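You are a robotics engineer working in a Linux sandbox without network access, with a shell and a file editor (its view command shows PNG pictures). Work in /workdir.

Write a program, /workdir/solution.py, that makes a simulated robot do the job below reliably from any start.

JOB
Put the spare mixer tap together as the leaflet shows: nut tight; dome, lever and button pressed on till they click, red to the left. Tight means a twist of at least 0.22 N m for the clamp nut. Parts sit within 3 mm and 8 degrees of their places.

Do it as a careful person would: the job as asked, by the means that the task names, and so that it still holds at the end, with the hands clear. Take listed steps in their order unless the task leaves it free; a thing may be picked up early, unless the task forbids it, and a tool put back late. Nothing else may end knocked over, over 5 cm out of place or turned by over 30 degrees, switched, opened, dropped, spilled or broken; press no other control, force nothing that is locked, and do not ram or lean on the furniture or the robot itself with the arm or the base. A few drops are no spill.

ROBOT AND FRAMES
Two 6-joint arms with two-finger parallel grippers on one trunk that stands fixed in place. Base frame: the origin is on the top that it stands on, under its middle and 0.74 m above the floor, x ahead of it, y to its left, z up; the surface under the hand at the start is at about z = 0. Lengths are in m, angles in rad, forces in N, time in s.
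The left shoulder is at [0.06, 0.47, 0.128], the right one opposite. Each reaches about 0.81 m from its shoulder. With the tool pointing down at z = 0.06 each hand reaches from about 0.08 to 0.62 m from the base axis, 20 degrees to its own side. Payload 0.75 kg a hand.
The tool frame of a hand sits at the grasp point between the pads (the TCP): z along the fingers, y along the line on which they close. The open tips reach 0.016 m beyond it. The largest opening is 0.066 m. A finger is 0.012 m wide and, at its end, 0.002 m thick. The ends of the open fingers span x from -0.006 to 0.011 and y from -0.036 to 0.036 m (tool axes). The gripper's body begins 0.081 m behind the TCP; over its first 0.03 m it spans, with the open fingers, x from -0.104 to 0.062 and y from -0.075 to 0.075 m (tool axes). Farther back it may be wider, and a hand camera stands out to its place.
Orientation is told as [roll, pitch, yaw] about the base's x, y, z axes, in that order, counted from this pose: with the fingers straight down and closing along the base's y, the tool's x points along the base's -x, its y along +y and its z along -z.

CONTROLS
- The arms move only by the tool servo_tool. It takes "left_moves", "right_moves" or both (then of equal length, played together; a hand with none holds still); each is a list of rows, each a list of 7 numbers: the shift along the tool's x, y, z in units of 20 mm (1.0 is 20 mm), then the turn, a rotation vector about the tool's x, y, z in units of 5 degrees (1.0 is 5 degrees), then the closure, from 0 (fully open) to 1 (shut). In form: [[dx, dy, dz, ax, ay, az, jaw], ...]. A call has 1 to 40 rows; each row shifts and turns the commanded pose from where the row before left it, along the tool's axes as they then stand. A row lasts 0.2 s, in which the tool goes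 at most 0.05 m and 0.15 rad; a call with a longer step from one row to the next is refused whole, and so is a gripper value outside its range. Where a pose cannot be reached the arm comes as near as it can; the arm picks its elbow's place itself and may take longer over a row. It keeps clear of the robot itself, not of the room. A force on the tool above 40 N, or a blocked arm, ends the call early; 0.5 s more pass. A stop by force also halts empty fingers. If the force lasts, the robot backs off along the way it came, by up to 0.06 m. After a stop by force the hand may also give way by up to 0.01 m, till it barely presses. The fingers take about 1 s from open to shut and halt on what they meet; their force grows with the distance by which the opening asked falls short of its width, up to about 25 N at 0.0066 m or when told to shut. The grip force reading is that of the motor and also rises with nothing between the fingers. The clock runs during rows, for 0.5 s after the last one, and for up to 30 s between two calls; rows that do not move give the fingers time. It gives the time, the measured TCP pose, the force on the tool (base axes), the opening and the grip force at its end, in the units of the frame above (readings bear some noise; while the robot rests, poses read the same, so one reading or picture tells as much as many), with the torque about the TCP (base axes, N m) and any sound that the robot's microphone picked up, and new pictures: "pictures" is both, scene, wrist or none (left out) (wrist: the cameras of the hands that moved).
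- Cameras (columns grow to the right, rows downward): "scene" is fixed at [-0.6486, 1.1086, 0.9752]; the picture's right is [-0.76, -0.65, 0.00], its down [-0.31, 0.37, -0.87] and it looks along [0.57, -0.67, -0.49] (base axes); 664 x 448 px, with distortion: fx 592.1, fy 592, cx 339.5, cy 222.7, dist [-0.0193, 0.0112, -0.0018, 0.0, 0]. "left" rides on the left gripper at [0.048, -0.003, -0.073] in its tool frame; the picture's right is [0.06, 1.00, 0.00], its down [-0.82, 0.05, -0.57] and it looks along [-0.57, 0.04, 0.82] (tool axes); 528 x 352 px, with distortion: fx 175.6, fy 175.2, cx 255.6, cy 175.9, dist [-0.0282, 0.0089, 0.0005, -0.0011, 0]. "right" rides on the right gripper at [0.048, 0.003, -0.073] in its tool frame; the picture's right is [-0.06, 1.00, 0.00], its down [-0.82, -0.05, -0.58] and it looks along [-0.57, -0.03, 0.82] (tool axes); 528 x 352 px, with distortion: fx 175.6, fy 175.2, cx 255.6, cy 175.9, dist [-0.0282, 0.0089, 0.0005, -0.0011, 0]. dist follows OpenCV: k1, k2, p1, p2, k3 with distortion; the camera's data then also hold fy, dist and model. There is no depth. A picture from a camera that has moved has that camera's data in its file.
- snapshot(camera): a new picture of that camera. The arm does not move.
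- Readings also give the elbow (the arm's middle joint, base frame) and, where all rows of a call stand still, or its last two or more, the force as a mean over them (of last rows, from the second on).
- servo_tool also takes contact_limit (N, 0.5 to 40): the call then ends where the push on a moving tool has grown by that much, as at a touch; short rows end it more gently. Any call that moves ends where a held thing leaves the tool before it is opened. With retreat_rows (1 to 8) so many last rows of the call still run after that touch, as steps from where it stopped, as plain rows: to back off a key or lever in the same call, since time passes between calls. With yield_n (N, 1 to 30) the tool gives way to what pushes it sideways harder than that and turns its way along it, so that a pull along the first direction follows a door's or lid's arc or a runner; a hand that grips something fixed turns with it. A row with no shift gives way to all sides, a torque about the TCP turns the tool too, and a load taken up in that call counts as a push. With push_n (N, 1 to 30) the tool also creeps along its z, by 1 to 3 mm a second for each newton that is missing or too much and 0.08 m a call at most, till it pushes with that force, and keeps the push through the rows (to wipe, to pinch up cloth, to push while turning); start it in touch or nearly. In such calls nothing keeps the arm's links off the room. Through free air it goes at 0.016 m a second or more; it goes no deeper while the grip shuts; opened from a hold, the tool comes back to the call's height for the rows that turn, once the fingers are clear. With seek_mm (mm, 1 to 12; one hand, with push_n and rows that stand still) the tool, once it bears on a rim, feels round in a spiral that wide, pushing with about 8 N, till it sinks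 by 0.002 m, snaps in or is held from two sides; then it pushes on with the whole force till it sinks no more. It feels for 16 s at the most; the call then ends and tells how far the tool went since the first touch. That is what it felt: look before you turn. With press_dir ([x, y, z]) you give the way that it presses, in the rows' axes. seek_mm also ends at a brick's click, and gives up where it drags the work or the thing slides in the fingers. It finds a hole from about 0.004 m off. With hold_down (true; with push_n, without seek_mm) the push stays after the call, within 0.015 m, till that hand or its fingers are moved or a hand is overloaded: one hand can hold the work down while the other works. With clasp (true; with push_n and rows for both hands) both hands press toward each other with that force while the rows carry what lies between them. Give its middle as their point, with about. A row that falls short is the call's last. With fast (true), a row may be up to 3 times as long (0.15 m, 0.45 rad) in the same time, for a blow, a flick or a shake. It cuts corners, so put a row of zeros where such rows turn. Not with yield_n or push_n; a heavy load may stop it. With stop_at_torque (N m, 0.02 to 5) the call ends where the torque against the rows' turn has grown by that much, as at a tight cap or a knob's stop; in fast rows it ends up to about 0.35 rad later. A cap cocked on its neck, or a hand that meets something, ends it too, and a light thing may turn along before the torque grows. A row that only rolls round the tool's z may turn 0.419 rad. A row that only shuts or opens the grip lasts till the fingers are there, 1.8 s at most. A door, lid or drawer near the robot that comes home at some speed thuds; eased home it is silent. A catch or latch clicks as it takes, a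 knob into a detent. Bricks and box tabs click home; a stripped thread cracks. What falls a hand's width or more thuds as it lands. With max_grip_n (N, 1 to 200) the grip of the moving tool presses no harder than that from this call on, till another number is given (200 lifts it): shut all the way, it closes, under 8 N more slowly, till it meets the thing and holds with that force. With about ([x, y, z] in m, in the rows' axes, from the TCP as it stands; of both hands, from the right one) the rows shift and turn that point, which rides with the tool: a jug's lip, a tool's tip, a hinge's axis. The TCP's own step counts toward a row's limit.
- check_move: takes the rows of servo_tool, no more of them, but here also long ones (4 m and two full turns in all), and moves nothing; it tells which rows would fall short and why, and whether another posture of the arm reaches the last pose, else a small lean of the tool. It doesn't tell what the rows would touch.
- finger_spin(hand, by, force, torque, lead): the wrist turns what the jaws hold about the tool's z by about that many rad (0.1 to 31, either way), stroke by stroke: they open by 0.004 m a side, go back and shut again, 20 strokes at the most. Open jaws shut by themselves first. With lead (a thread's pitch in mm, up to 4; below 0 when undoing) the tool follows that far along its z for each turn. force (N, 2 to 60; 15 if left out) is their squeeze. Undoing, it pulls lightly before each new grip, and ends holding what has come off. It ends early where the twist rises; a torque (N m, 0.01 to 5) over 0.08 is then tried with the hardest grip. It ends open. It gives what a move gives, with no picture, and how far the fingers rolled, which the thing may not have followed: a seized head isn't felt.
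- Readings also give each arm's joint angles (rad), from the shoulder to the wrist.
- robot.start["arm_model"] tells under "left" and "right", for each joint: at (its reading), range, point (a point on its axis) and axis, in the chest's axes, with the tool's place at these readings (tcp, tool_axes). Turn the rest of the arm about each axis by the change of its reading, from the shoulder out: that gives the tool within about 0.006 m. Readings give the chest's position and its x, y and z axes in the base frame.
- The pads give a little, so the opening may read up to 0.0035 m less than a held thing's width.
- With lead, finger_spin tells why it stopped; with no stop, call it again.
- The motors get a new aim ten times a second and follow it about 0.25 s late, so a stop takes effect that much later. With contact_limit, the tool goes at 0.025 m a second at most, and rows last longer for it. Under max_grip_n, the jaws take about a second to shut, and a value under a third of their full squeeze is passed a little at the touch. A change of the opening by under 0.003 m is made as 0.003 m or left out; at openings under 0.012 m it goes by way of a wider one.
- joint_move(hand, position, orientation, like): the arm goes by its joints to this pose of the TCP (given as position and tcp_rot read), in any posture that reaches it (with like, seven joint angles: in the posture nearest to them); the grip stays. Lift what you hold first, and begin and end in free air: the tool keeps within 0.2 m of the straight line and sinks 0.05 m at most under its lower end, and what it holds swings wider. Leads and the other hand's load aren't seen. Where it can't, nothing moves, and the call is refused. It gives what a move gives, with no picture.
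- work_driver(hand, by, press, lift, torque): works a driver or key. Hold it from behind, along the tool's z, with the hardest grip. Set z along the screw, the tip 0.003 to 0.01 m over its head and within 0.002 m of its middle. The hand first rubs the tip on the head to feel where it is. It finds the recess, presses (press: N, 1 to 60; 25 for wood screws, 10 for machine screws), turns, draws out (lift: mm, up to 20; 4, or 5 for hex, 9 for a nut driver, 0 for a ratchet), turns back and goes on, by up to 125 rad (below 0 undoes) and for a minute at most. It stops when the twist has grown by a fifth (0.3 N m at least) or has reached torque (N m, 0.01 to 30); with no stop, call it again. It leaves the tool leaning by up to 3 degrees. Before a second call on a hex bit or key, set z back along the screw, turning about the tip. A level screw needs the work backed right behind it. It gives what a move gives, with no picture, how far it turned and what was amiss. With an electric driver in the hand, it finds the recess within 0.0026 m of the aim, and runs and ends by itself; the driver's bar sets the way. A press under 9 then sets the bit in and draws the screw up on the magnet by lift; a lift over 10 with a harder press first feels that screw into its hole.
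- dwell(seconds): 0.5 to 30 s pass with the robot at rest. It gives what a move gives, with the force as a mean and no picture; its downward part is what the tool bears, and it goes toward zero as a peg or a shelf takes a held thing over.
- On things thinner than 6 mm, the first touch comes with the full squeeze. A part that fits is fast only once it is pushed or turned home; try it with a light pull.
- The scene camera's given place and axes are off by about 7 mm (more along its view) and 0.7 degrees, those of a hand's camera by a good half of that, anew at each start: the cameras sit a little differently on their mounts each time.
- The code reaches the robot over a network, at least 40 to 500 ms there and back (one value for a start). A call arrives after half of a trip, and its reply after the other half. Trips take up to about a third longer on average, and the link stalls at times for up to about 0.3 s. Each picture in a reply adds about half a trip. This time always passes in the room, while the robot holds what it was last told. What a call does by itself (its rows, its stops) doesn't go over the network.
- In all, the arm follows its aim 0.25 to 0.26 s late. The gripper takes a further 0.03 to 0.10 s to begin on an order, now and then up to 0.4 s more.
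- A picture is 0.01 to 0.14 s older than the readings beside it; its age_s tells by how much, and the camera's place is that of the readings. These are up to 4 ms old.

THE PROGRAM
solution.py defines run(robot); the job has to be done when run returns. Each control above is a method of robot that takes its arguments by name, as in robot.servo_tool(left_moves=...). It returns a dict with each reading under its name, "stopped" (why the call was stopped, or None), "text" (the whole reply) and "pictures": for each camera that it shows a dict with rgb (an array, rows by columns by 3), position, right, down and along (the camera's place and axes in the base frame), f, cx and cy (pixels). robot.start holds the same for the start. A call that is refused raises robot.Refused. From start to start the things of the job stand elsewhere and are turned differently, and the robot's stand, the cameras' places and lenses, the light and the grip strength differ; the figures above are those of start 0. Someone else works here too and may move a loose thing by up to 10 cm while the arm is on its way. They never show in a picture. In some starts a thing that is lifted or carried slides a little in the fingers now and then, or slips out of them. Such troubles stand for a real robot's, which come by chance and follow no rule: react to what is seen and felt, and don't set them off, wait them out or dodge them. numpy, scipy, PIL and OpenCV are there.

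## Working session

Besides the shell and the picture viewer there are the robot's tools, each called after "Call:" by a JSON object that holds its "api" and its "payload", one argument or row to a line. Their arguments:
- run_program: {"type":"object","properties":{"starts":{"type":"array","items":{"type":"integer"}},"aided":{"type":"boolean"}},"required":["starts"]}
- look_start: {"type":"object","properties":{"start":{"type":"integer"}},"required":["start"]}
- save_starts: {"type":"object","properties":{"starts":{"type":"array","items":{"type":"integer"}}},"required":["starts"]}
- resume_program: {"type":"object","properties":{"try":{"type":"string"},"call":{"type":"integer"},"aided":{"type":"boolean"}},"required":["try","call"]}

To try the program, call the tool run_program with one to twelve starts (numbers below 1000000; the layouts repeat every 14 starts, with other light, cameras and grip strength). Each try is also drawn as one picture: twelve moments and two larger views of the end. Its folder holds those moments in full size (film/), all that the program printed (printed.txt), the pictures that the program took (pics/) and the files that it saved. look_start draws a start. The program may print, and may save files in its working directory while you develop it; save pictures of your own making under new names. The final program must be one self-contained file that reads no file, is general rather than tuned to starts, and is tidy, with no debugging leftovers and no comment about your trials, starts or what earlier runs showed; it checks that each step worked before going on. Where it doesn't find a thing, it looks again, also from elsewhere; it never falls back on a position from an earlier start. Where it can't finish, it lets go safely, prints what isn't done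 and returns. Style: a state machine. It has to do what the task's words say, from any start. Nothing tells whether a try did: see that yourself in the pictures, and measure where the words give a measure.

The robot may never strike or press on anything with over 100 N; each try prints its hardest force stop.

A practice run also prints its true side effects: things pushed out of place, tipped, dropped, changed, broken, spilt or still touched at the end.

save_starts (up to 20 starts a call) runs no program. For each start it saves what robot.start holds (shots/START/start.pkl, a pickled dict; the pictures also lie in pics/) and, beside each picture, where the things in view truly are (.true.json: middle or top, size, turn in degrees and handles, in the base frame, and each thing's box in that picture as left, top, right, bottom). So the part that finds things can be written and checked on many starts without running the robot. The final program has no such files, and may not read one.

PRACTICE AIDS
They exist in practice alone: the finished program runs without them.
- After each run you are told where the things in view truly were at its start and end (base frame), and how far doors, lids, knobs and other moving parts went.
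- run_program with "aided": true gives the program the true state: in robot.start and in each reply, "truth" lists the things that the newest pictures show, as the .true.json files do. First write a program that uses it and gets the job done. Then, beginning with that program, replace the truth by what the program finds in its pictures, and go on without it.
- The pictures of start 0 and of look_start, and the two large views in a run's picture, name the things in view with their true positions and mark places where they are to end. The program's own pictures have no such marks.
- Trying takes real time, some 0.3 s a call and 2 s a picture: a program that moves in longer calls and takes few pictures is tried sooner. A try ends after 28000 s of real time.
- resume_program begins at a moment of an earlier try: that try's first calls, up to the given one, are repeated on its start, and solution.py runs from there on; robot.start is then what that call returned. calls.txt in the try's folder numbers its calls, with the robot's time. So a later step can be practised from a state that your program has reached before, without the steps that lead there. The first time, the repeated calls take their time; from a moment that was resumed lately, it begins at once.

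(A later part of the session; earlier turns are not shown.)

```bash
cd /workdir && cat src/c_shot.py src/d_belief.py src/e_hand.py
```

```text
# ---------------------------------------------------------------- pictures

# The edge of a finger as a hand camera sees it: tool axes, with y counted from the pad's face.
FINGER = np.array([(15.23, 17.79, -20.0), (8.03, 0.42, 17.5), (-1.67, -0.12, 16.07), (-22.8, 5.77, -41.92)])
# Colours as log(green / red), log(blue / green) and log(brightness), and how much each of the three varies.
PAINTS = {"green": ((0.16, -0.24, 4.9), (0.09, 0.12, 0.5)), "yellow": ((-0.14, -0.66, 5.2), (0.07, 0.12, 0.4)),
          "wood": ((-0.25, -0.40, 5.1), (0.07, 0.08, 0.4)), "brass": ((-0.42, -0.95, 4.9), (0.16, 0.28, 0.5)),
          "white": ((-0.02, -0.09, 5.35), (0.07, 0.08, 0.2)), "grey": ((-0.10, -0.18, 4.8), (0.08, 0.1, 0.35)),
          "black": ((-0.06, -0.12, 3.8), (0.14, 0.14, 0.35)), "red": ((-0.90, -0.12, 5.1), (0.28, 0.15, 0.5)),
          "blue": ((0.24, 0.36, 4.9), (0.16, 0.18, 0.6)), "glare": ((-0.04, -0.33, 5.5), (0.06, 0.16, 0.07))}
STEP = 0.5      # pixels between the samples of a profile across an edge


def finger_corners(opening):
    right = FINGER + [0, opening / 2, 0]
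    return right, (right * [1, -1, 1])[::-1]


def sample(image, spots):
    spots = spots.astype(np.float32)
    return cv2.remap(image, spots[..., 0], spots[..., 1], cv2.INTER_LINEAR, borderMode=cv2.BORDER_REPLICATE)


class Shot:
    """One picture of a hand camera."""

    def __init__(self, hand, picture):
        self.hand = hand
        self.rgb = picture["rgb"]
        self.focal = np.array([picture["f"], picture["fy"]]) * 0.994
        self.middle = np.array([picture["cx"], picture["cy"]])
        self.distortion = picture["dist"]
        self.image = cv2.GaussianBlur(self.rgb.astype(np.float32), (0, 0), 0.7)
        logs = np.log(self.image + 12)
        self.hue = 150 * (logs - logs.mean(2, keepdims=True))
        self.maps = {}

    def pixels(self, points):
        """Where points, given in the camera's frame, appear."""
        depth = np.maximum(points[..., 2], 1.0)
        x, y = points[..., 0] / depth, points[..., 1] / depth
        square = np.minimum(x * x + y * y, 6)
        k1, k2, p1, p2, _ = self.distortion
        gain = 1 + k1 * square + k2 * square * square
        bent = np.stack([x * gain + 2 * p1 * x * y + p2 * (square + 2 * x * x),
                         y * gain + 2 * p2 * x * y + p1 * (square + 2 * y * y)], -1)
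        return bent * self.focal + self.middle

    @cached_property
    def free(self):
        """Mask of the pixels that show neither the fingers nor the picture's border."""
        mask = np.ones(self.rgb.shape[:2], np.uint8)
        for corners in finger_corners(self.hand.opening):
            a, b, c, d = self.pixels(placed(inverse(self.hand.mount()), corners))
            wedge = [b, c, c + 600 * unit(d - c), b + 600 * unit(a - b)]
            cv2.fillConvexPoly(mask, np.round(wedge).astype(np.int32), 0)
        return cv2.erode(mask, np.ones((7, 7), np.uint8), borderValue=0)

    def shows(self, spots):
        index = np.clip(np.round(spots), 0, np.array(self.free.shape[::-1]) - 1).astype(int)
        return self.free[index[..., 1], index[..., 0]] > 0

    @cached_property
    def grain(self):
        """The doubled direction of the edge at each pixel, as a vector that is shorter than 1 for a faint one."""
        logs = np.log(self.image + 12)
        dx, dy = (cv2.Sobel(logs, -1, *order, scale=1 / 8) for order in ((1, 0), (0, 1)))
        xx, xy, yy = (dx * dx).sum(2), (dx * dy).sum(2), (dy * dy).sum(2)
        return cv2.GaussianBlur(np.dstack([yy - xx, -2 * xy]) * (self.free / (xx + yy + 0.04 ** 2))[..., None], (0, 0), 0.6)

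    @cached_property
    def chances(self):
        """For each paint, the chance that a pixel shows it."""
        logs = np.log(self.rgb.astype(np.float32) + 8)
        colour = np.dstack([np.diff(cv2.GaussianBlur(logs, (0, 0), 0.5)), logs.max(2)])
        odds = {paint: (1 + (((colour - mean) / spread) ** 2).sum(2) / 6) ** -4.5 / np.prod(spread)
                for paint, (mean, spread) in PAINTS.items()}
        total = sum(odds.values())
        chances = {paint: np.float32(odd / total) for paint, odd in odds.items()}
        chances["chrome"] = chances["grey"] + 0.7 * (chances["white"] + chances["black"])
        light = logs.mean(2)
        strokes = cv2.morphologyEx(cv2.GaussianBlur(light, (0, 0), 0.5), cv2.MORPH_BLACKHAT, np.ones((7, 7)))
        chances["ink"] = np.minimum(cv2.dilate(strokes, np.ones((5, 5))) / 0.35, 1)
        return chances

    def evidence(self, look):
        """From -1 to 1, how well each pixel agrees with a look such as "red blue" or "not green"."""
        if look not in self.maps:
            agrees = 2 * sum(self.chances[word] for word in look.split() if word != "not") - 1
            self.maps[look] = self.free * (-agrees if look.startswith("not") else agrees)
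        return self.maps[look]

    def profiles(self, spots, inward, looks, reach):
        """How strong an edge of the wanted look is, from -reach to reach pixels across each spot."""
        offsets = np.arange(-reach - 2, reach + 2 + STEP / 2, STEP)
        across = spots[:, None] + offsets[:, None] * inward[:, None]
        along = inward[:, None, ::-1] * [1, -1]
        colour, hue = (sum(sample(image, across + k * along) for k in (-1, 0, 1)) / 3
                       for image in (self.image, self.hue))
        rise, hue_rise = ((values[:, 6:-2] - values[:, 2:-6]) / 2 for values in (colour, hue))
        size, light = np.linalg.norm(rise, axis=2), colour.sum(2) / 1.7
        agrees = {"any": True, "light": rise[..., 1:].sum(2) > 0, "dark": rise.sum(2) < 0,
                  "blue": hue_rise[..., 2] > hue_rise[..., 0]}
        strength = {look: size * sign for look, sign in agrees.items()}
        strength["hue"] = np.linalg.norm(hue_rise, axis=2)
        strength["line"] = np.maximum(np.minimum(light[:, :-8], light[:, 8:]) - light[:, 4:-4], 0)
        return np.array([strength[look][row] for row, look in enumerate(looks)])


def nearest_peaks(profiles, expected, width):
    """Offset and strength of the edge that each profile has near the expected offset."""
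    before, here, after = profiles[:, :-2], profiles[:, 1:-1], profiles[:, 2:]
    offsets = (np.arange(here.shape[1]) - (here.shape[1] - 1) / 2) * STEP
    offsets = offsets + STEP * np.clip(0.5 * (after - before) / (2 * here - before - after + 1e-6), -1, 1)
    here = here * ((here >= before) & (here > after))
    best = (np.sqrt(here) * np.exp(-0.5 * ((offsets - expected[:, None]) / width) ** 2)).argmax(1)
    rows = np.arange(len(profiles))
    return offsets[rows, best], here[rows, best]


def best_guess(profiles, jacobian, covariance):
    """The likely step that brings most points of an outline onto edges, by a random search that narrows."""
    random = np.random.default_rng(0)
    values, vectors = np.linalg.eigh(covariance)
    root = vectors * np.sqrt(np.maximum(values, 0))
    motion = (jacobian @ root / STEP).astype(np.float32)
    crest = profiles / (profiles + 8)
    crest = (crest - cv2.GaussianBlur(crest, (25, 1), 6)).astype(np.float32)
    values, vectors = np.linalg.eigh(motion.T @ motion / len(motion))
    guesses = 1.3 * random.normal(size=(2400, 6))
    rows = np.arange(len(profiles))
    for blur in (3.0, 2.0, 1.2, 0.8):
        table = cv2.GaussianBlur(crest, (13, 1), blur)
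        columns = np.clip(guesses @ motion.T + table.shape[1] / 2, 0, table.shape[1] - 1).astype(int)
        score = table[rows, columns].sum(1) - 0.12 * (guesses ** 2).sum(1)
        best = guesses[np.argsort(-score)[:40]]
        spread = vectors * np.minimum(0.6 * blur / np.sqrt(np.maximum(values, 1e-9)), 0.15 * blur)
        guesses = np.vstack([best, np.repeat(best, 30, 0) + random.normal(size=(1200, 6)) @ spread.T])
    return root @ best[0]


# ---------------------------------------------------------------- what is believed

class Belief:
    """Mean and covariance of all errors: those of the arms and of the things' places."""

    SIZE = 160

    def __init__(self):
        self.mean, self.cov, self.used = np.zeros(self.SIZE), np.zeros((self.SIZE, self.SIZE)), 0

    def add(self, sigmas):
        slot = slice(self.used, self.used + len(sigmas))
        self.used = slot.stop
        self.reset(slot, sigmas)
        return slot

    def reset(self, slot, sigmas):
        self.mean[slot] = self.cov[slot] = self.cov[:, slot] = 0
        self.loosen(slot, sigmas)

    def loosen(self, slot, sigmas):
        self.cov[slot, slot] += np.diag(np.square(sigmas))

    def fade(self, slot, keep, sigmas):
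        self.mean[slot] *= keep
        self.cov[slot] *= keep
        self.cov[:, slot] *= keep
        self.loosen(slot, np.sqrt(1 - keep ** 2) * np.array(sigmas))

    def gain(self, jacobian, information):
        spread = self.cov @ jacobian.T
        return spread @ np.linalg.inv(np.eye(len(jacobian)) + information @ jacobian @ spread)

    def narrow(self, jacobian, information):
        self.cov -= self.gain(jacobian, information) @ information @ jacobian @ self.cov
        self.cov = (self.cov + self.cov.T) / 2

    def measure(self, jacobian, surprise, sigmas):
        information = np.diag(1 / np.square(sigmas))
        self.mean += self.gain(jacobian, information) @ information @ surprise
        self.narrow(jacobian, information)


def doubt(across, height=None, tilt=0.0, yaw=0.0):
    """Standard deviations of a pose."""
    return np.array([across, across, across if height is None else height, tilt, tilt, yaw])


class Thing:
    """Something with a shape that lies on the table, or rides on a hand or on another thing."""

    def __init__(self, belief, name, shape):
        self.belief, self.name, self.shape = belief, name, shape
        self.slot = belief.add(np.zeros(6))
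        self.parent = self.base = None

    @property
    def known(self):
        return self.base is not None

    def put(self, base, sigmas, parent=None):
        self.base, self.parent = base, parent
        self.belief.reset(self.slot, sigmas)

    def loosen(self, sigmas):
        self.belief.loosen(self.slot, sigmas)

    def local(self):
        return self.base @ nudge(self.belief.mean[self.slot])

    def pose(self):
        return self.parent.pose() @ self.local() if self.parent else self.local()

    def jacobian(self):
        result = self.parent.jacobian() if self.parent else np.zeros((6, Belief.SIZE))
        result[:, self.slot] += twist_map(self.pose())
        return result

    def hand_over(self, parent, sigmas):
        """Lets the thing ride on another parent from where it is now."""
        frame, jacobian = self.pose(), self.jacobian()
        if parent:
            jacobian = jacobian - parent.jacobian()
        change = np.eye(Belief.SIZE)
        change[self.slot] = np.linalg.solve(twist_map(frame), jacobian)
        self.belief.cov = change @ self.belief.cov @ change.T
        self.belief.mean[self.slot] = 0
        self.base, self.parent = inverse(parent.pose()) @ frame if parent else frame, parent
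        self.loosen(sigmas)


# ---------------------------------------------------------------- arms

JOINTS = [0, 1, 3, 4, 5, 6]
WIDEST = 66.0


class Chain:
    """An arm as its readings tell it."""

    def __init__(self, start, side):
        model, chest = start["arm_model"][side], np.array(start["chest position"])
        self.rest = np.array(model["at"])[JOINTS]
        self.points = 1000 * (np.array(model["point"])[JOINTS] + chest)
        self.axes = unit(np.array(model["axis"])[JOINTS])
        self.tool = pose(1000 * (model["tcp"] + chest), Rotation.from_matrix(np.transpose(model["tool_axes"])).as_matrix())
        self.limits = np.array(model["range"])[JOINTS] + [0.12, -0.12]
        self.limits[2, 0] = 0.42

    def forward(self, joints):
        """The tool's pose, and a point on each joint's axis with that axis."""
        turn, shift, points, axes = np.eye(3), np.zeros(3), [], []
        for point, axis, angle in zip(self.points, self.axes, joints - self.rest):
            point, axis = turn @ point + shift, turn @ axis
            step = rotation(axis * angle)
            turn, shift = step @ turn, step @ (shift - point) + point
            points.append(point)
            axes.append(axis)
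        return pose(shift, turn) @ self.tool, np.array(points), np.array(axes)

    def solve(self, goal, joints):
        """Joint angles near the given ones that bring the tool to the goal, or None."""
        scale = np.array([1, 1, 1, 300, 300, 300])
        for _ in range(40):
            tool, points, axes = self.forward(joints)
            error = difference(goal, tool) * scale
            if np.abs(error).max() < 1e-3:
                return joints
            jacobian = np.vstack([np.cross(axes, tool[:3, 3] - points).T, 300 * axes.T])
            step = np.linalg.solve(jacobian.T @ jacobian + np.eye(6), jacobian.T @ error)
            joints = joints + step * min(1, 0.4 / np.abs(step).max())
        return None

    def loads(self, joints):
        """A rough measure, in N m, of the arm's weight on each joint."""
        tool, points, axes = self.forward(joints)
        middles = (points[1] + points[2]) / 2, (points[2] + points[4]) / 2, (points[4] + tool[:3, 3]) / 2
        return sum(0.0085 * (np.cross(UP, middle - points) * axes).sum(1) * (np.arange(6) <= last)
                   for middle, last in zip(middles, (1, 2, 5)))


class Arm:
    """Where a hand and its camera truly are."""

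    WANDER = np.array([0.8, 0.8, 0.8, 0.004, 0.004, 0.004])

    def __init__(self, start, side, belief):
        self.side, self.belief = side, belief
        self.sign = 1 if side == "left" else -1
        self.chain = Chain(start, side)
        self.offset, self.sag = belief.add([0.03] * 6), belief.add([0.012] * 6)
        self.stand, self.wander = belief.add(doubt(3, 3, 0.006, 0.006)), belief.add(self.WANDER)
        self.mounting = belief.add([4, 3, 4.5, 0.004, 0.004, 0.004])
        s = self.sign
        axes = np.transpose([(0.0599 * s, 0.9982, 0), (-0.8167, 0.0489 * s, -0.575), (-0.5739, 0.0346 * s, 0.8182)])
        self.drawn_mount = pose((47.6, -2.8 * s, -73.5), Rotation.from_matrix(axes).as_matrix())
        self.joints = self.chain.rest
        self.read(start)

    def read(self, reply):
        axes = Rotation.from_euler("xyz", reply[self.side + "_tcp_rot"]).as_matrix() @ FINGERS_DOWN
        self.reading = pose(1000 * np.array(reply[self.side + "_position"]), axes)
        self.opening = 1000 * reply[self.side + "_grip_width"]
        coarse = np.array(reply[self.side + "_joint angles"])[JOINTS]
        joints = self.chain.solve(self.reading, coarse)
        joints = coarse if joints is None else joints
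        self.belief.fade(self.wander, np.exp(-np.linalg.norm(joints - self.joints) / 1.5 - 0.002), self.WANDER)
        self.joints, self.loads = joints, self.chain.loads(joints)

    def bent(self, joints, loads):
        return joints + self.belief.mean[self.offset] + self.belief.mean[self.sag] * loads

    def footing(self):
        shoulder = pose(self.chain.points[1])
        return shoulder @ nudge(self.belief.mean[self.stand]) @ inverse(shoulder)

    def pose(self):
        tool = self.chain.forward(self.bent(self.joints, self.loads))[0]
        return self.footing() @ tool @ nudge(self.belief.mean[self.wander])

    def jacobian(self):
        _, points, axes = self.chain.forward(self.bent(self.joints, self.loads))
        result = np.zeros((6, Belief.SIZE))
        result[:, self.offset] = np.vstack([np.cross(points, axes).T, axes.T])
        result[:, self.sag] = result[:, self.offset] * self.loads
        result[:, self.stand] = twist_map(pose(self.chain.points[1]))
        result[:, self.wander] = twist_map(self.pose())
        return result

    def mount(self):
        error = self.belief.mean[self.mounting]
        return pose(self.drawn_mount[:3, 3] + error[:3], rotation(error[3:]) @ self.drawn_mount[:3, :3])

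    def camera(self):
        return self.pose() @ self.mount()

    def camera_jacobian(self):
        result = self.jacobian()
        result[:, self.mounting] = twist_map(self.pose() @ pose(self.mount()[:3, 3]))
        return result

    def joints_for(self, goal, joints):
        """The readings, near the given ones, at which the tool is truly at the goal; None if out of reach."""
        wanted = inverse(self.footing()) @ goal @ inverse(nudge(self.belief.mean[self.wander]))
        bent = self.chain.solve(wanted, joints)
        if bent is None:
            return None
        joints = bent
        for _ in range(3):
            joints = joints + bent - self.bent(joints, self.chain.loads(joints))
        inside = (joints > self.chain.limits[:, 0]) & (joints < self.chain.limits[:, 1])
        return joints if inside.all() else None

    def outward(self, point):
        """The heading from the shoulder to a point."""
        return np.arctan2(*(point - self.chain.points[1])[1::-1])

    def posture(self, goal):
        """As joints_for, from any posture."""
        outward, yaw = self.outward(goal[:3, 3]), np.arctan2(-goal[0, 1], goal[1, 1])
        seed = np.array([-self.sign * outward, 0.1, 1.6, 0, 1.4, self.sign * wrap(yaw - outward)])
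        return self.joints_for(goal, seed)
```

```bash
cd /workdir && cat src/e_move.py src/f_track.py src/g_search.py
```

```text
class Trouble(Exception):
    """A step did not go as planned."""


class Hand(Arm):
    """Moves an arm in true places, making up for the friction in its joints."""

    def __init__(self, robot, side, belief):
        super().__init__(robot.start, side, belief)
        self.robot = robot
        self.command, self.slack, self.jaw = self.reading, self.joints, 0.0
        self.play = np.zeros((2, 6))
        self.heard = ""

    def call(self, control, **arguments):
        reply = getattr(self.robot, control)(**arguments)
        self.read(reply)
        self.heard += reply["text"]
        if "now the measured" in reply["text"]:
            self.command, self.slack = self.reading, self.joints + self.friction(self.joints)[0]
        return reply

    def send(self, commands, **options):
        """Plays commanded joint angles as rows.  Returns the last reply."""
        rows, ends, last = [], [], self.command
        for command in commands:
            step = difference(self.chain.forward(command)[0], last)
            count = int(max(np.linalg.norm(step[:3]) / 45, np.linalg.norm(step[3:]) / 0.14)) + 1
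            for _ in range(count):
                back = last[:3, :3].T / count
                rows.append([*map(float, back @ step[:3] / 20), *map(float, np.degrees(back @ step[3:]) / 5), self.jaw])
                last = pose(last[:3, 3] + step[:3] / count, rotation(step[3:] / count) @ last[:3, :3])
                ends.append(last)
        for first in range(0, len(rows), 40):
            self.command = ends[first:first + 40][-1]
            reply = self.call("servo_tool", **{self.side + "_moves": rows[first:first + 40]}, **options)
            if reply["stopped"]:
                break
        return reply

    def shot(self):
        return Shot(self, self.send([self.slack], pictures="wrist")["pictures"][self.side])

    def path(self, start, end, pace):
        """Joint angles along a straight line, in steps of about pace that start and end gently."""
        first, last = self.chain.forward(start)[0][:3, 3], self.chain.forward(end)[0][:3, 3]
        count = int(1.3 * max(np.linalg.norm(last - first) / pace, np.abs(end - start).max() / 0.13)) + 1
        shares = np.arange(1, count + 1) / count
        path = []
        for share in (shares + 0.5 - 0.5 * np.cos(np.pi * shares)) / 2:
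            between = start + share * (end - start)
            joints = self.chain.solve(pose(first + share * (last - first), self.chain.forward(between)[0][:3, :3]), between)
            path.append(between if joints is None or joints[2] < 0.35 else joints)
        return path

    def friction(self, joints):
        """The middle and half the width of the band in which a command leaves shoulder and elbow at rest."""
        _, shoulder, elbow = self.chain.loads(joints)[:3]
        return (np.array([0, 11 - 2.35 * shoulder, 22 - 6.8 * elbow, 0, 0, 0]) / 1000,
                np.array([2.2, 7.5 + 1.6 * abs(shoulder), 7, 3.5, 3.5, 3.5]) / 1000)

    def aim(self, goal):
        joints = self.posture(goal)
        if joints is None:
            raise Trouble(f"a pose is out of the {self.side} hand's reach")
        return joints

    def move(self, *goals, pace=30.0, onward=False):
        """Takes the tool through true poses to within a few mm, and leaves its joints slack."""
        path = [self.joints]
        for goal in goals:
            path += self.path(path[-1], self.aim(goal), pace)
        bias = onward * (self.slack - self.joints - self.friction(self.joints)[0])
        commands, lead = [], np.zeros(6)
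        for before, joints in zip(path, path[1:]):
            (middle, half), step = self.friction(joints), joints - before
            lead = lead + (np.sign(step) * half - lead) * (1 - np.exp(-np.abs(step) / 0.003))
            commands.append(joints + middle + bias + lead)
        self.slack = path[-1] + middle + bias
        self.play[:] = 0
        return not self.send(commands + [commands[-1], self.slack])["stopped"]

    def levers(self):
        """How the TCP shifts with each joint."""
        tool, points, axes = self.chain.forward(self.joints)
        return np.cross(axes, tool[:3, 3] - points).T

    def trim(self, offset, joints=(0, 1, 4), rows=1, learn=0.8):
        """Shifts the tool a little with three joints alone, learning how much play each has."""
        joints = list(joints)
        levers, before = self.levers()[:, joints], self.reading[:3, 3]
        wanted = np.linalg.solve(levers, offset)
        way = np.sign(wanted) * (np.abs(wanted) * np.linalg.norm(levers, axis=0) > 0.15)
        side = (way > 0).astype(int)
        pulse = self.slack.copy()
        pulse[joints] += way * (np.abs(wanted) + self.friction(self.joints)[1][joints] + self.play[side, joints])
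        self.send([pulse] * rows)
        moved = np.linalg.solve(levers, self.reading[:3, 3] - before)
        self.slack = self.slack.copy()
        self.slack[joints] += moved
        self.play[side, joints] += learn * way * (wanted - moved)

    def lead(self):
        """How far the command lies below the place at which it would leave the tool slack."""
        slack = self.chain.forward(self.joints + self.friction(self.joints)[0])[0]
        return slack[2, 3] - self.command[2, 3]

    def grip(self, opening, force=200):
        self.jaw = float(np.clip(1 - opening / WIDEST, 0, 1))
        self.send([self.slack], max_grip_n=force)


# ---------------------------------------------------------------- following outlines

class Outline:
    """A thing's edges as a picture should show them, and how they move when the thing does."""

    def __init__(self, thing, shot, others):
        camera, frame = shot.hand.camera(), thing.pose()
        to_camera = inverse(camera) @ frame
        points, tangents, looks, number = thing.shape.outline(inverse(to_camera)[:3, 3])
        self.possible = len(points)
        near = placed(to_camera, points)
        spots = shot.pixels(near)
        seen = shot.shows(spots) & (near[:, 2] > 25)
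        for other in others:
            if other is not thing and other.known and other.shape.tubes and seen.any():
                to_other = inverse(other.pose())
                inside, eye = placed(to_other @ frame, points), placed(to_other, camera[:3, 3])
                for tube in other.shape.tubes:
                    seen &= ~tube.hides(inside, eye, 0.5 if other.parent is not thing.parent else -0.2)
        self.points, self.spots, self.looks, self.number = points[seen], spots[seen], looks[seen], number[seen]
        self.tangents = tangents[seen]
        slopes = np.stack([shot.pixels(near[seen] + 0.01 * axis) - self.spots for axis in to_camera[:3, :3].T], 1) / 0.01
        self.inward = unit(np.einsum("nk,nki->ni", self.tangents, slopes))[:, ::-1] * [1, -1]
        pull = np.einsum("nki,ni->nk", slopes, self.inward)
        self.motion = np.c_[pull, np.cross(self.points, pull)]
        self.jacobian = np.linalg.solve(twist_map(frame), thing.jacobian() - shot.hand.camera_jacobian())


def normal_equations(motion, offsets, weights, number):
    """Least squares in which each edge may lie a little to one side as a whole."""
    information, pull = motion.T @ (motion * weights[:, None]), motion.T @ (weights * offsets)
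    for edge in np.unique(number):
        w = weights * (number == edge)
        common, total = motion.T @ w, w.sum() + 1 / 0.25 ** 2
        information -= np.outer(common, common) / total
        pull -= common * (w @ offsets) / total
    return information, pull


def track(thing, shot, others, least=0.45):
    """Fits a thing's outline to a picture.  Returns the share of it that was found, or None if it is out of view.

    The belief takes the fit over only if that share is at least the given one."""
    belief = thing.belief
    prior = belief.mean.copy()
    for turn, width in enumerate((1.8, 1.3, 1.0)):
        outline = Outline(thing, shot, others)
        if len(outline.spots) < 14:
            belief.mean = prior
            return None
        motion, jacobian = outline.motion, outline.jacobian
        covariance = jacobian @ belief.cov @ jacobian.T
        spread = np.sqrt(np.maximum(((motion @ covariance) * motion).sum(1), 0)).max() if turn == 0 else 0
        profiles = shot.profiles(outline.spots, outline.inward, outline.looks, int(min(3 * spread + 4, 45)))
        step = best_guess(profiles, motion, covariance) if spread > 0.7 else np.zeros(6)
        offsets, strength = nearest_peaks(profiles, motion @ step, width)
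        drift = jacobian @ (prior - belief.mean)
        for _ in range(3):
            found = strength ** 2 / (strength ** 2 + 5.0 ** 2) / (1 + ((offsets - motion @ step) / (0.55 * width)) ** 2) ** 2
            information, pull = normal_equations(motion, offsets, found / 0.45 ** 2, outline.number)
            change = belief.gain(jacobian, information) @ (pull - information @ drift)
            step = drift + jacobian @ change
        belief.mean = prior + change
    share = np.mean((strength > 3) & (np.abs(offsets - motion @ step) < 0.8))
    if share >= least:
        belief.narrow(jacobian, information)
    else:
        belief.mean = prior
    return share


def calibrate(shot):
    """Finds how the camera sits on its hand from the outline of the open fingers."""
    hand, belief = shot.hand, shot.hand.belief
    edges = [line(a, b, "dark") for corners in finger_corners(hand.opening) for a, b in zip(corners, corners[1:])]
    points, tangents = np.vstack([e.points for e in edges]), np.vstack([e.tangents for e in edges])
    shade = np.log(np.minimum(shot.image.max(2), 110) + 10)

    def project():
        to_camera = inverse(hand.mount())
        spots = shot.pixels(placed(to_camera, points))
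        slopes = np.stack([shot.pixels(placed(to_camera, points + 0.01 * axis)) - spots for axis in np.eye(3)], 1) / 0.01
        return spots, slopes, unit(np.einsum("nk,nki->ni", tangents, slopes))[:, ::-1] * [1, -1]

    prior = belief.mean.copy()
    shift = belief.mean[hand.mounting][:3]
    for span in (14, 3):
        spots, slopes, inward = project()
        grid = np.stack(np.meshgrid(*[np.linspace(-span, span, 17)] * 3), -1).reshape(-1, 3)
        moved = spots - np.einsum("gk,nki->gni", grid, slopes)
        contrast = np.clip(sample(shade, moved - 2 * inward) - sample(shade, moved + 2 * inward), 0, 0.7)
        shift += grid[contrast.mean(1).argmax()]
    jacobian = np.eye(Belief.SIZE)[hand.mounting]
    for width in (2.0, 1.2, 1.0):
        spots, slopes, inward = project()
        pull = -np.einsum("nki,ni->nk", slopes, inward)
        motion = np.c_[pull, np.cross(points - hand.mount()[:3, 3], pull)]
        offsets, strength = nearest_peaks(shot.profiles(spots, inward, ["dark"] * len(spots), 4), 0 * spots[:, 0], width)
        weights = (strength > 5) / (1 + (offsets / (0.55 * width)) ** 2) ** 2 / 0.6 ** 2
        information = motion.T @ (motion * weights[:, None])
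        surprise = motion.T @ (weights * offsets) - information @ jacobian @ (prior - belief.mean)
        belief.mean = prior + belief.gain(jacobian, information) @ surprise
    belief.narrow(jacobian, information)
    return np.mean(np.abs(offsets) < 0.8)




# ---------------------------------------------------------------- searching a picture

def match(shape, shot, frame, shifts):
    """How well a picture shows a shape at a frame, for each of some small shifts of it."""
    back = inverse(shot.hand.camera())
    to_camera = back @ frame
    eye, shifts = inverse(to_camera)[:3, 3], np.float32(shifts @ back[:3, :3].T)[:, None]
    points, _, looks, number = shape.visible(shape.paints, eye)
    spots = shot.pixels(np.float32(placed(to_camera, points)) + shifts)
    paints = [sample(shot.evidence(looks[number == k][0]), spots[:, number == k]).mean(1) for k in np.unique(number)]
    score = 0.5 * sum(paints) / len(shape.paints) + np.zeros(len(shifts))
    if shape.edges:
        points, tangents, _, _ = shape.outline(eye)
        near = placed(to_camera, points)
        along = shot.pixels(placed(to_camera, points + 0.01 * tangents)) - shot.pixels(near)
        angles = 2 * np.arctan2(along[:, 1], along[:, 0])
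        grain = sample(shot.grain, shot.pixels(np.float32(near) + shifts))
        score += (grain[..., 0] @ np.cos(angles) + grain[..., 1] @ np.sin(angles)) / max(len(points), 1)
    return score


def square(half, count):
    """Level shifts on a grid."""
    steps = np.linspace(-half, half, count)
    return np.stack(np.meshgrid(steps, steps, [0]), -1).reshape(-1, 3)


def search(shape, shot, floor, middle, radius):
    """The best few scores and poses of a shape that stands upright within a radius of a point.

    floor gives the heights at which it would stand."""
    core, back = shape.core(), inverse(shot.hand.camera())
    step, slack = (2.5, 2.0) if core.edges else (12.5, 50.0)
    cell = square((50 - step) / 2, int(50 / step))
    rings = int(radius / 50 + 0.5)
    places, scores = [], []
    for centre in square(50 * rings, 2 * rings + 1) + middle * [1, 1, 0]:
        near = placed(back, centre + cell)
        if np.hypot(*(centre - middle)[:2]) < radius + 35 and shot.shows(shot.pixels(near)).any() and near[:, 2].min() > 60:
            places.append(centre + cell + UP * floor(centre + cell)[:, None])
            scores.append(match(core, shot, pose(places[-1].mean(0)), places[-1] - places[-1].mean(0)))
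    if not places:
        return []
    places, scores, found = np.vstack(places), np.concatenate(scores), []
    yaws = np.arange(0, 2 * np.pi, 0.06) if len(core.edges) < len(shape.edges) else np.zeros(1)
    while len(found) < 3 and scores.max() > (0.3 if core.edges else 0.1):
        place = places[scores.argmax()]
        scores[np.linalg.norm(places - place, axis=1) < 25 + 2 * slack] = 0
        turns, shifts = yaws, square(slack, 3 if core.edges else 11)
        for _ in range(3):
            table = np.array([match(shape, shot, pose(place) @ turned(yaw), shifts) for yaw in turns])
            best, shift = np.unravel_index(table.argmax(), table.shape)
            place, yaw = place + shifts[shift], turns[best]
            spacing = shifts[1, 1] - shifts[0, 1] + shifts[1, 0] - shifts[0, 0]
            turns, shifts = yaw + np.diff(turns[:2]).sum() * np.linspace(-1, 1, min(len(turns), 5)), square(spacing, 5)
        found.append((table.max(), pose(place) @ turned(yaw)))
    return sorted(found, key=lambda item: -item[0])


def sight(thing, shot, frame, sigmas):
    """Takes a thing to stand at a frame, as near as a search of this picture tells."""
    thing.put(frame, doubt(60, 0, 0, 0.5) + sigmas)
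    relative = np.linalg.solve(twist_map(frame), thing.jacobian() - shot.hand.camera_jacobian())
    ray = unit(placed(inverse(frame), shot.hand.camera()[:3, 3]))
    across = 3.0 if thing.shape.tubes else 8.0
    thing.belief.measure(np.vstack([(np.eye(3) - np.outer(ray, ray)) @ relative[:3], relative[5]]), np.zeros(4),
                         [across, across, across, 0.06])
```

```bash
cd /workdir && cat dev.py x4.py; cat build.sh
```

```text
# ---- dev harness
import pickle,time,os,traceback,builtins
def print(*a,**k):
    with open('log.txt','a') as f: builtins.print(*a,file=f,**k)
if not os.getcwd().startswith('/workdir/runs'): print=builtins.print
np.set_printoptions(precision=2,suppress=True,linewidth=220)
SH={'tap body':BODY,'base seal':SEAL,'chrome plinth':PLINTH,'bearing ring':RING,'swivel spout':SPOUT,'tap cartridge':CARTRIDGE,'clamp nut':NUT,'chrome dome':DOME,'tap lever':LEVER,'index button':BUTTON,'green tray':tray('green'),'yellow tray':tray('yellow')}
OFF={'swivel spout':62.5,'tap lever':32.5,'tap cartridge':1.5}
def truth_pose(t):
    return pose((t['centre'][0]*1e3,t['centre'][1]*1e3,t['foot_top_z'][0]*1e3))@turned(np.radians(t['yaw']))@pose((0,OFF.get(t['name'],0),0))
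def extra(r): return [l for l in r['text'].split('\n') if not l.startswith(('time_s','left_','right_','chest','stops so far'))and 'joints allow' not in l and l.strip()]
class Log:
    def __init__(s,robot):
        s._r=robot; s.start=robot.start; s.Refused=robot.Refused; s.log=[('start',{},s.pack(robot.start),None)]; s.note=None; s.last=robot.start
    def pack(s,r):
        r=dict(r); r['pictures']={c:{**p,'rgb':cv2.imencode('.png',p['rgb'])[1]} for c,p in (r.get('pictures') or {}).items() if c!='scene'}; return r
    def __getattr__(s,n):
        f=getattr(s._r,n)
        def g(**k):
            r=f(**k); s.log.append((n,k,s.pack(r),s.note)); s.last=r
            if extra(r): print('   >>',len(s.log)-1,n,extra(r))
            return r
        return g
    def save(s): pickle.dump(s.log,open('log.pkl','wb'))
def load_log(run):
    L=pickle.load(open(run+'/log.pkl','rb'))
    for e in L:
        for p in (e[2].get('pictures') or {}).values():
            if p['rgb'].ndim<3: p['rgb']=cv2.imdecode(p['rgb'],1)
    return L
def draw(shot,things,k=2):
    im=cv2.resize(shot.rgb[...,::-1],None,fx=k,fy=k,interpolation=cv2.INTER_CUBIC)
    for t in things:
        if t.known:
            for u in Outline(t,shot,things).spots: cv2.circle(im,(int((u[0]+.5)*k*16),int((u[1]+.5)*k*16)),6*k,(255,0,255),-1,cv2.LINE_AA,4)
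    return im
def truth_things(B,truth,sig=.4):
    order=['green tray','yellow tray','tap body']; things=[]
    for t in sorted(truth,key=lambda t:order.index(t['name']) if t['name'] in order else 9):
        if t['name'] in SH and 'yaw' in t:
            th=Thing(B,t['name'],SH[t['name']]); th.put(truth_pose(t),doubt(sig if t['name'] not in OFF else 1,.1,.001,.006)); things.append(th)
    return things
DEG=np.array([1,1,1,57.3,57.3,57.3])
class _P(pickle.Pickler):
    def persistent_id(s,o):
        if isinstance(o,Log): return ('robot',)
        if isinstance(o,Enum): return ('enum',type(o).__name__,o.name)
        if isinstance(o,type) and globals().get(o.__name__) is o and o.__module__==Log.__module__: return ('g',o.__name__)
        if isinstance(o,Shape):
            for k,v in globals().items():
                if v is o: return ('g',k)
        if type(o).__name__=='Part':
            return ('part',[i for i,p in enumerate(PARTS) if p is o][0])
class _U(pickle.Unpickler):
    def persistent_load(s,k):
        return s.robot if k[0]=='robot' else globals()[k[1]][k[2]] if k[0]=='enum' else PARTS[k[1]] if k[0]=='part' else globals()[k[1]]
def checkpoint(job,robot,what=''):
    n=len(robot.log)-1+robot.first; _P(open(f'ck_{n:03d}.pkl','wb')).dump(job); print('CHECKPOINT',n,what)
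def restore(path,robot):
    u=_U(open(path,'rb')); u.robot=robot; robot.first=int(path[-7:-4]); return u.load()
Log.first=0
# ---- experiments
@dataclass
class Spec:
    name:str; side:str; seat:float; grip_z:float; depth:float; width:float; force:float; height:float
SPECS=[Spec('base seal','left',32,2,6,55,0,4),Spec('chrome plinth','right',36,7,2,55,200,10),Spec('bearing ring','left',46,2.5,4.5,52.6,15,5),
 Spec('swivel spout','left',51,36,3,53,200,40),Spec('bearing ring','left',91,2.5,4.5,52.6,15,5),Spec('tap cartridge','right',70,56,4,9,200,64),
 Spec('clamp nut','right',94,10,4,48,200,16),Spec('chrome dome','right',100,8,3,56,200,22),Spec('tap lever','right',122,10,5,43,200,28),Spec('index button','left',145,7,2,24,200,11)]
PARK={'left':pose((230,300,230),tool_axes(-.6,0)),'right':pose((230,-300,230),tool_axes(.6,0))}
class X:
    def __init__(s,robot):
        s.r=robot; s.B=Belief(); s.H={k:Hand(robot,k,s.B) for k in ('left','right')}; s.things=truth_things(s.B,robot.start['truth'],.5); s.body=s.get('tap body'); s.n=0; s.done=[]
        for k,h in s.H.items():
            shot=Shot(h,robot.start['pictures'][k]); calibrate(shot); s.look(h,shot=shot)
    def get(s,name): return [t for t in s.things if t.name==name and t not in getattr(s,'done',[])][0]
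    def p(s,*a): print(len(s.r.log)-1+s.r.first,f"t={s.r.last.get('time_s',0):.0f}",*a)
    def look(s,h,*first,shot=None):
        shot=shot or h.shot(); out={}; c=h.camera()
        for t in s.things:
            d=np.linalg.norm(t.pose()[:3,3]-c[:3,3])
            if t in first or (t not in s.done and d<(450 if t.name.split()[-1] in('tray','body') else 200)):
                q=track(t,shot,s.things)
                if q is not None: out[t.name.split()[-1]]=round(float(q),2)
        s.p('look',h.side[0],out,'cam moved',difference(h.camera(),c)*DEG)
        cv2.imwrite(f'o_{len(s.r.log)-1+s.r.first:03d}.jpg',draw(shot,s.things))
    def truth(s,t):
        c=[u for u in s.r.last.get('truth',[]) if u['name']==t.name]
        if c:
            u=min(c,key=lambda u:np.linalg.norm(np.array(u['centre'])*1e3-t.pose()[:3,3])); s.p('   truth',t.name,u['centre'],u['foot_top_z'],u.get('yaw'),u.get('tilt'),'est',t.pose()[:3,3],np.degrees([yaw_of(t.pose()),tilt_of(t.pose())]))
    def lean(s,h,z):
        c=s.body.pose()[:3,3]
        for lean in np.radians([5,10,15,20,25,30]):
            q=h.posture(pose((c[0],c[1],z),tool_axes(h.outward(c),lean)))
            if q is not None and q[2]>.65: return lean
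        return lean
    def grasp(s,t,sp,axes): return pose(t.pose()[:3,3]+UP*sp.grip_z-axes@[3,0,16.5-sp.depth],axes)
    def rad(s,h,e):
        o=heading(h.outward(h.pose()[:3,3])); return np.array([e[:3]@o,e[:3]@np.cross(UP,o),e[2]])
    def pick(s,sp,yaw=None,lean=None,stop=False):
        h=s.H[sp.side]; t=s.get(sp.name)
        lean=s.lean(h,max(BODY_TOP,sp.seat+15)+sp.grip_z+30) if lean is None else lean; yaw=h.outward(t.pose()[:3,3]) if yaw is None else yaw; axes=tool_axes(yaw,lean); s.p('pick',sp.name,np.degrees([yaw,lean]))
        g=lambda:s.grasp(t,sp,axes); over=sp.height-sp.grip_z+sp.depth
        t.loosen(doubt(1,0,0,.01)); h.jaw=0.; h.move(raised(g(),over+100)); s.look(h,t); h.move(raised(g(),over+40)); s.look(h,t); s.p('err',s.rad(h,difference(raised(g(),over+40),h.pose())))
        h.move(raised(g(),over+10),pace=10); s.look(h,t); s.p('err',s.rad(h,difference(raised(g(),over+10),h.pose())))
        h.move(raised(g(),over+4),pace=4,onward=True); s.p('err',s.rad(h,difference(raised(g(),over+4),h.pose())))
        for i in range(4):
            h.move(g(),pace=4,onward=True); e=s.rad(h,difference(g(),h.pose())); s.p('err',e)
            if np.abs(e).max()<1: break
        s.look(h,t); s.p('err',s.rad(h,difference(g(),h.pose())))
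        if stop: return h,t
        if sp.force: h.grip(0,sp.force)
        else: h.grip(0,3); w=h.opening; h.grip(w+5); h.grip(w-1); s.p('soft',w)
        s.p('grip',h.opening,s.r.last[h.side+'_gripper_force'])
        t.hand_over(h,doubt(1.2,.6,.02,.03)); s.look(h,t); s.p('in hand',t.local()[:3,3])
        g=h.pose(); h.move(raised(g,7),pace=3 if sp.force else .5); h.move(raised(g,45),pace=10,onward=True); t.loosen(doubt(.3,.3 if sp.force else 2,.03,.01)); s.look(h,t); s.p('in hand',t.local()[:3,3],'tilt',np.degrees(tilt_of(t.pose())),h.opening); s.truth(t)
        if h.opening<sp.width-8: raise Trouble('lost')
        return h,t
    def goal(s,h,t,z,yaw,off=(0,0)):
        b=s.body.pose(); o=heading(h.outward(b[:3,3])); return pose(placed(b,UP*z)+off[0]*o+off[1]*np.cross(UP,o),rotation(UP*yaw))@inverse(t.local())
    def carry(s,h,t,z,yaw=None):
        if yaw is None: yaw=yaw_of(t.pose())+wrap(h.outward(s.body.pose()[:3,3])-np.arctan2(-h.pose()[0,1],h.pose()[1,1]))
        g=s.goal(h,t,z+28,yaw); up=h.pose(); up[2,3]=g[2,3]; s.body.loosen(doubt(2,0,0,.02))
        h.move(up,g); s.look(h,t,s.body); s.error(t); s.truth(t); s.truth(s.body)
        h.move(s.goal(h,t,z+14,yaw),pace=6); s.look(h,t,s.body); s.error(t)
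        return yaw
    def error(s,t,h=None):
        h=h or t.parent; e=inverse(s.body.pose())@t.pose(); J=(t.jacobian()-s.body.jacobian()); J=np.linalg.solve(twist_map(t.pose()),J); sd=np.sqrt(np.diag(J@s.B.cov@J.T))*DEG
        r=s.rad(h,t.pose()[:3,3]-s.body.pose()[:3,3])
        s.p('  on body',r,'tilt',np.degrees(s.rad(h,t.pose()[:3,2])[:2]),'yaw %.1f'%np.degrees(yaw_of(e)),'sd',sd[:3],'lead %.1f'%h.lead(),s.rad(h,np.array(s.r.last[h.side+'_force'])),'op %.1f'%h.opening); return r
    def step(s,h,t,z,yaw,off=(0,0),pace=3):
        h.move(s.goal(h,t,z,yaw,off),pace=pace,onward=True); return s.error(t)
    def lineup(s,h,t,z,yaw,off=(0,0)):
        for i in range(6):
            r=s.step(h,t,z+(8,5,4,4,3,3)[i],yaw,off)
            if i<2: s.look(h,t,s.body); r=s.error(t)
            if i and np.hypot(*(r[:2]-off))<.7: break
    def release(s,h,t,sp,out=150):
        t.hand_over(s.body,doubt(.5,1,.01,.02)); h.grip(min(66,sp.width+14)); b=s.body.pose()
        t.put(pose(UP*sp.seat)@turned(yaw_of(t.local())),doubt(.5,3,.02,.02),s.body); s.done.append(t)
        g=h.pose(); g[2,3]=out; h.move(g,pace=10); s.body.loosen(doubt(2,0,0,.02)); s.look(h,t); s.truth(t); s.truth(s.body)
    def ck(s,what=''): checkpoint(s,s.r,what)
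def run(robot):
    robot=Log(robot)
    try: run2(robot)
    except Exception: print(traceback.format_exc())
    finally: robot.save()
def plan(s,h,t,sp,keyed,arm=None):
    b=s.body.pose(); best=None; out=h.outward(b[:3,3]); p=t.pose()
    for psi in (np.radians(np.arange(-70,71,10)) if arm is None else wrap(yaw_of(b)-out+np.arange(arm)*2*np.pi/arm)):
        yaw=out+psi-yaw_of(b)+yaw_of(p) if keyed else h.outward(p[:3,3])
        if arm is not None and abs(wrap((yaw-yaw_of(p))*arm))>.01: continue
        for lean in np.radians([0,5,10,15,20,25,30]):
            g=s.grasp(t,sp,tool_axes(yaw,lean)); rel=inverse(p)@g; a=out+psi-yaw+yaw_of(p)
            qs=[h.posture(x) for x in (g,raised(g,100),pose(b[:3,3]+UP*(max(108,sp.seat+15)+30),rotation(UP*a))@rel,pose(b[:3,3]+UP*sp.seat,rotation(UP*a))@rel)]
            if all(q is not None and q[2]>.65 for q in qs):
                c=lean+.15*abs(psi)+.02*abs(qs[0][5])
                if best is None or c<best[0]: best=(c,yaw,lean,a,psi)
                break
    s.p('plan',np.degrees(best[1:])); return best[1:4]
def carry2(s,h,t,z,yaw):
    g=s.goal(h,t,z+28,yaw); a=t.pose(); rel=inverse(t.local()); q0,q1=h.joints,h.aim(g); e=g@t.local()
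    turn=wrap(yaw-yaw_of(a)); want=(q1[5]-q0[5])*h.sign+h.outward(e[:3,3])-h.outward(a[:3,3]); turn+=2*np.pi*np.round((want-turn)/(2*np.pi))
    p0=np.r_[a[:2,3],e[2,3]]; n=int(abs(turn)/.5)+2
    h.move(*[pose(p0+(e[:3,3]-p0)*k/n,rotation(UP*(yaw_of(a)+turn*k/n)))@rel for k in range(n+1)])
    s.body.loosen(doubt(2,0,0,.02)); t.loosen(doubt(.3,.3,.02,.01)); s.look(h,t,s.body); s.error(t); s.truth(t); s.truth(s.body)
    h.move(s.goal(h,t,z+14,yaw),pace=6); s.look(h,t,s.body); s.error(t)
def wall_axes(n,th,h,c,lean=0):
    z=-n*np.sin(th)-UP*np.cos(th); y=n*np.cos(th)-UP*np.sin(th); x=np.cross(y,z)
    sg=-np.sign(x@heading(h.outward(c))); return np.column_stack([sg*x,sg*y,z])@rotation([0,-lean,0]),sg
def pick_seal(s):
    robot=s.r; h=s.H['left']; t=s.get('base seal'); c=t.pose()[:3,3]; lean=s.lean(h,140); p=s.p; s.p=lambda *a:0
    h.jaw=0.; h.move(pose(c+[0,0,110],tool_axes(h.outward(c),0))); s.look(h,t)
    ty=yaw_of(s.get('green tray').pose()); a=h.outward(c)-np.pi/2; a=ty+np.round((a-ty)/np.radians(30))*np.radians(30); n=heading(a)
    R,sg=wall_axes(n,np.radians(30),h,c); w=24
    def at(r,z): return pose(t.pose()[:3,3]*[1,1,0]+n*r+UP*z-R@[3,sg*w/2,16.5],R)
    h.jaw=1-w/66; h.move(at(45,50)); s.look(h,t); h.move(at(34,22),pace=8); s.look(h,t)
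    for r,z in [(30,8),(23.5,7.5)]: h.move(at(r,z),pace=3,onward=True)
    h.move(at(23.5,13),at(18,18),pace=2,onward=True); c=t.pose()[:3,3]
    h.move(at(24,20),at(26,35),pace=4)
    w=20; h.jaw=1-w/66; R,sg=wall_axes(n,0,h,c,lean); h.move(at(28,35)); s.p=p
    t.put(pose(c-n*7.5,rotation(np.cross(n,UP)*.27)),doubt(2,1.5,.07,0)); s.look(h,t); s.truth(t)
    def wall(dz): return pose(placed(t.pose(),24*n+UP*2)+UP*dz-R@[4,0,16.5],R)
    h.move(wall(6),pace=4,onward=True); s.look(h,t); s.truth(t)
    h.move(wall(-2),pace=3,onward=True); s.p('lean',np.degrees(lean),s.rad(h,difference(wall(-2),h.pose())))
    h.grip(0,15); 
    loc=pose([4,0,14.5],rotation([0,lean,0])@FINGERS_DOWN)@pose([0,-sg*24,-2]); h.move(raised(h.pose(),40),pace=8)
    t.put(loc,doubt(2,2,.06,0),h); s.look(h,t); s.truth(t); s.p(h.opening,t.local()[:3,3],placed(inverse(t.pose())@h.pose(),[[8,0,17.5],[-1.7,0,16]])[:,2]); s.ck()
    return h,t

def sink(s,h,goal,z,end,limit=22,say=None):
    """goal(z) -> tool pose"""
    short=0
    for i in range(30):
        want=max(end,z-(4 if short>2 or i==0 else 12)); ok=h.move(goal(want),pace=3,onward=True); e=s.rad(h,difference(h.pose(),goal(want))); z=want+e[2]; short=e[2]
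        s.p('sink %.1f z %.1f'%(want,z),e[:2],'lead %.1f op %.1f'%(h.lead(),h.opening),s.rad(h,np.array(s.r.last[h.side+'_force'])))
        if say: say()
        if 'heard' in s.r.last['text']: break
        if not ok or h.lead()>limit or z<end+1: break
    return z
def place_seal(s):
    h,t=pick_seal(s); yaw=s.carry(h,t,110); s.lineup(h,t,108,yaw)
    for i in range(2):
        if s.step(h,t,107,yaw)[2]<108.5: break
    h.grip(14); h.move(raised(h.pose(),25),pace=8); s.done.append(t); b=s.body.pose()[:3,3]; out=h.outward(b); yaw=out
    def at(z): return pose(placed(s.body.pose(),UP*z)-R@[5,0,17],R)
    def axes(yaw):
        for lean in np.radians([0,5,10,15,20,25,30]):
            q=h.posture(pose(b+UP*145,tool_axes(yaw,lean)))
            if q is not None and q[2]>.55: break
        return tool_axes(yaw,lean)
    R=axes(out); h.jaw=0.
    for k in range(4):
        h.jaw=0.; h.move(at(128)); t.put(pose(UP*105),doubt(1.5,2,.2,0),s.body); s.look(h,t); s.truth(t)
        nrm=t.pose()[:3,2]; yaw=out+np.clip(wrap(2*(np.arctan2(nrm[1],nrm[0])+np.pi/2-out))/2,-1,1)*(tilt_of(t.pose())>.06); R=axes(yaw)
        h.jaw=1-46/66; h.move(at(128)); s.look(h,t); h.move(at(117),pace=3,onward=True)
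        z=sink(s,h,at,117,97,20)
        if z<100: break
    z=sink(s,h,at,z,35,26); t.put(pose(UP*32),doubt(.3,2,.01,0),s.body); h.jaw=0.; h.move(at(135),pace=15); s.look(h,t); s.truth(t)
def place(s,sp,keyed=False,arm=None,rim=108,limit=12):
    h=s.H[sp.side]; o=s.H['left' if sp.side=='right' else 'right']; t=s.get(sp.name)
    if np.linalg.norm(o.pose()[:3,3]-PARK[o.side][:3,3])>30: o.move(PARK[o.side])
    yaw,lean,a=plan(s,h,t,sp,keyed,arm)
    s.pick(sp,yaw,lean); carry2(s,h,t,rim,a); s.lineup(h,t,rim,a); s.ck(sp.name+' lined up')
    def say():
        if sp.height>10: s.look(h,t,s.body); s.truth(t)
    sink(s,h,lambda z:s.goal(h,t,z,a),rim+4,sp.seat-2,limit,say)
    s.release(h,t,sp,out=170 if sp.seat>60 else 150); s.ck(sp.name+' done')
def tr(s,name):
    u=[u for u in s.r.last['truth'] if u['name']==name]
    return (name.split()[-1],u[0].get('yaw'),u[0]['centre'][:2],u[0]['foot_top_z'],u[0].get('tilt')) if u else None
def press(s,h,t,opening,top,end,yaw=None,limit=45):
    b=s.body.pose()[:3,3]; yaw=h.outward(b) if yaw is None else yaw
    for lean in np.radians([0,5,10,15,20,25,30]):
        q=h.posture(pose(b+UP*(top+30),tool_axes(yaw,lean)))
        if q is not None and q[2]>.55: break
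    R=tool_axes(yaw,lean); at=lambda z:pose(placed(s.body.pose(),UP*z)-R@[4,0,17],R)
    h.jaw=1-opening/66; h.move(at(top+12),pace=8); s.look(h,t,s.body)
    for i in range(3):
        h.move(at(top+5),pace=3,onward=True); e=s.rad(h,difference(h.pose(),at(top+5)))
        if np.hypot(*e[:2])<.8: break
    z=sink(s,h,at,top+5,end,limit); h.move(at(top+20),pace=8); t.loosen(doubt(0,2)); s.look(h,t,s.body); s.truth(t); s.truth(s.body)
#!/bin/bash
# build.sh [extra files]: sol.py = library, solution.py = library + extras
cat /workdir/src/*.py > /workdir/sol.py
cat /workdir/sol.py "$@" > /workdir/solution.py
```

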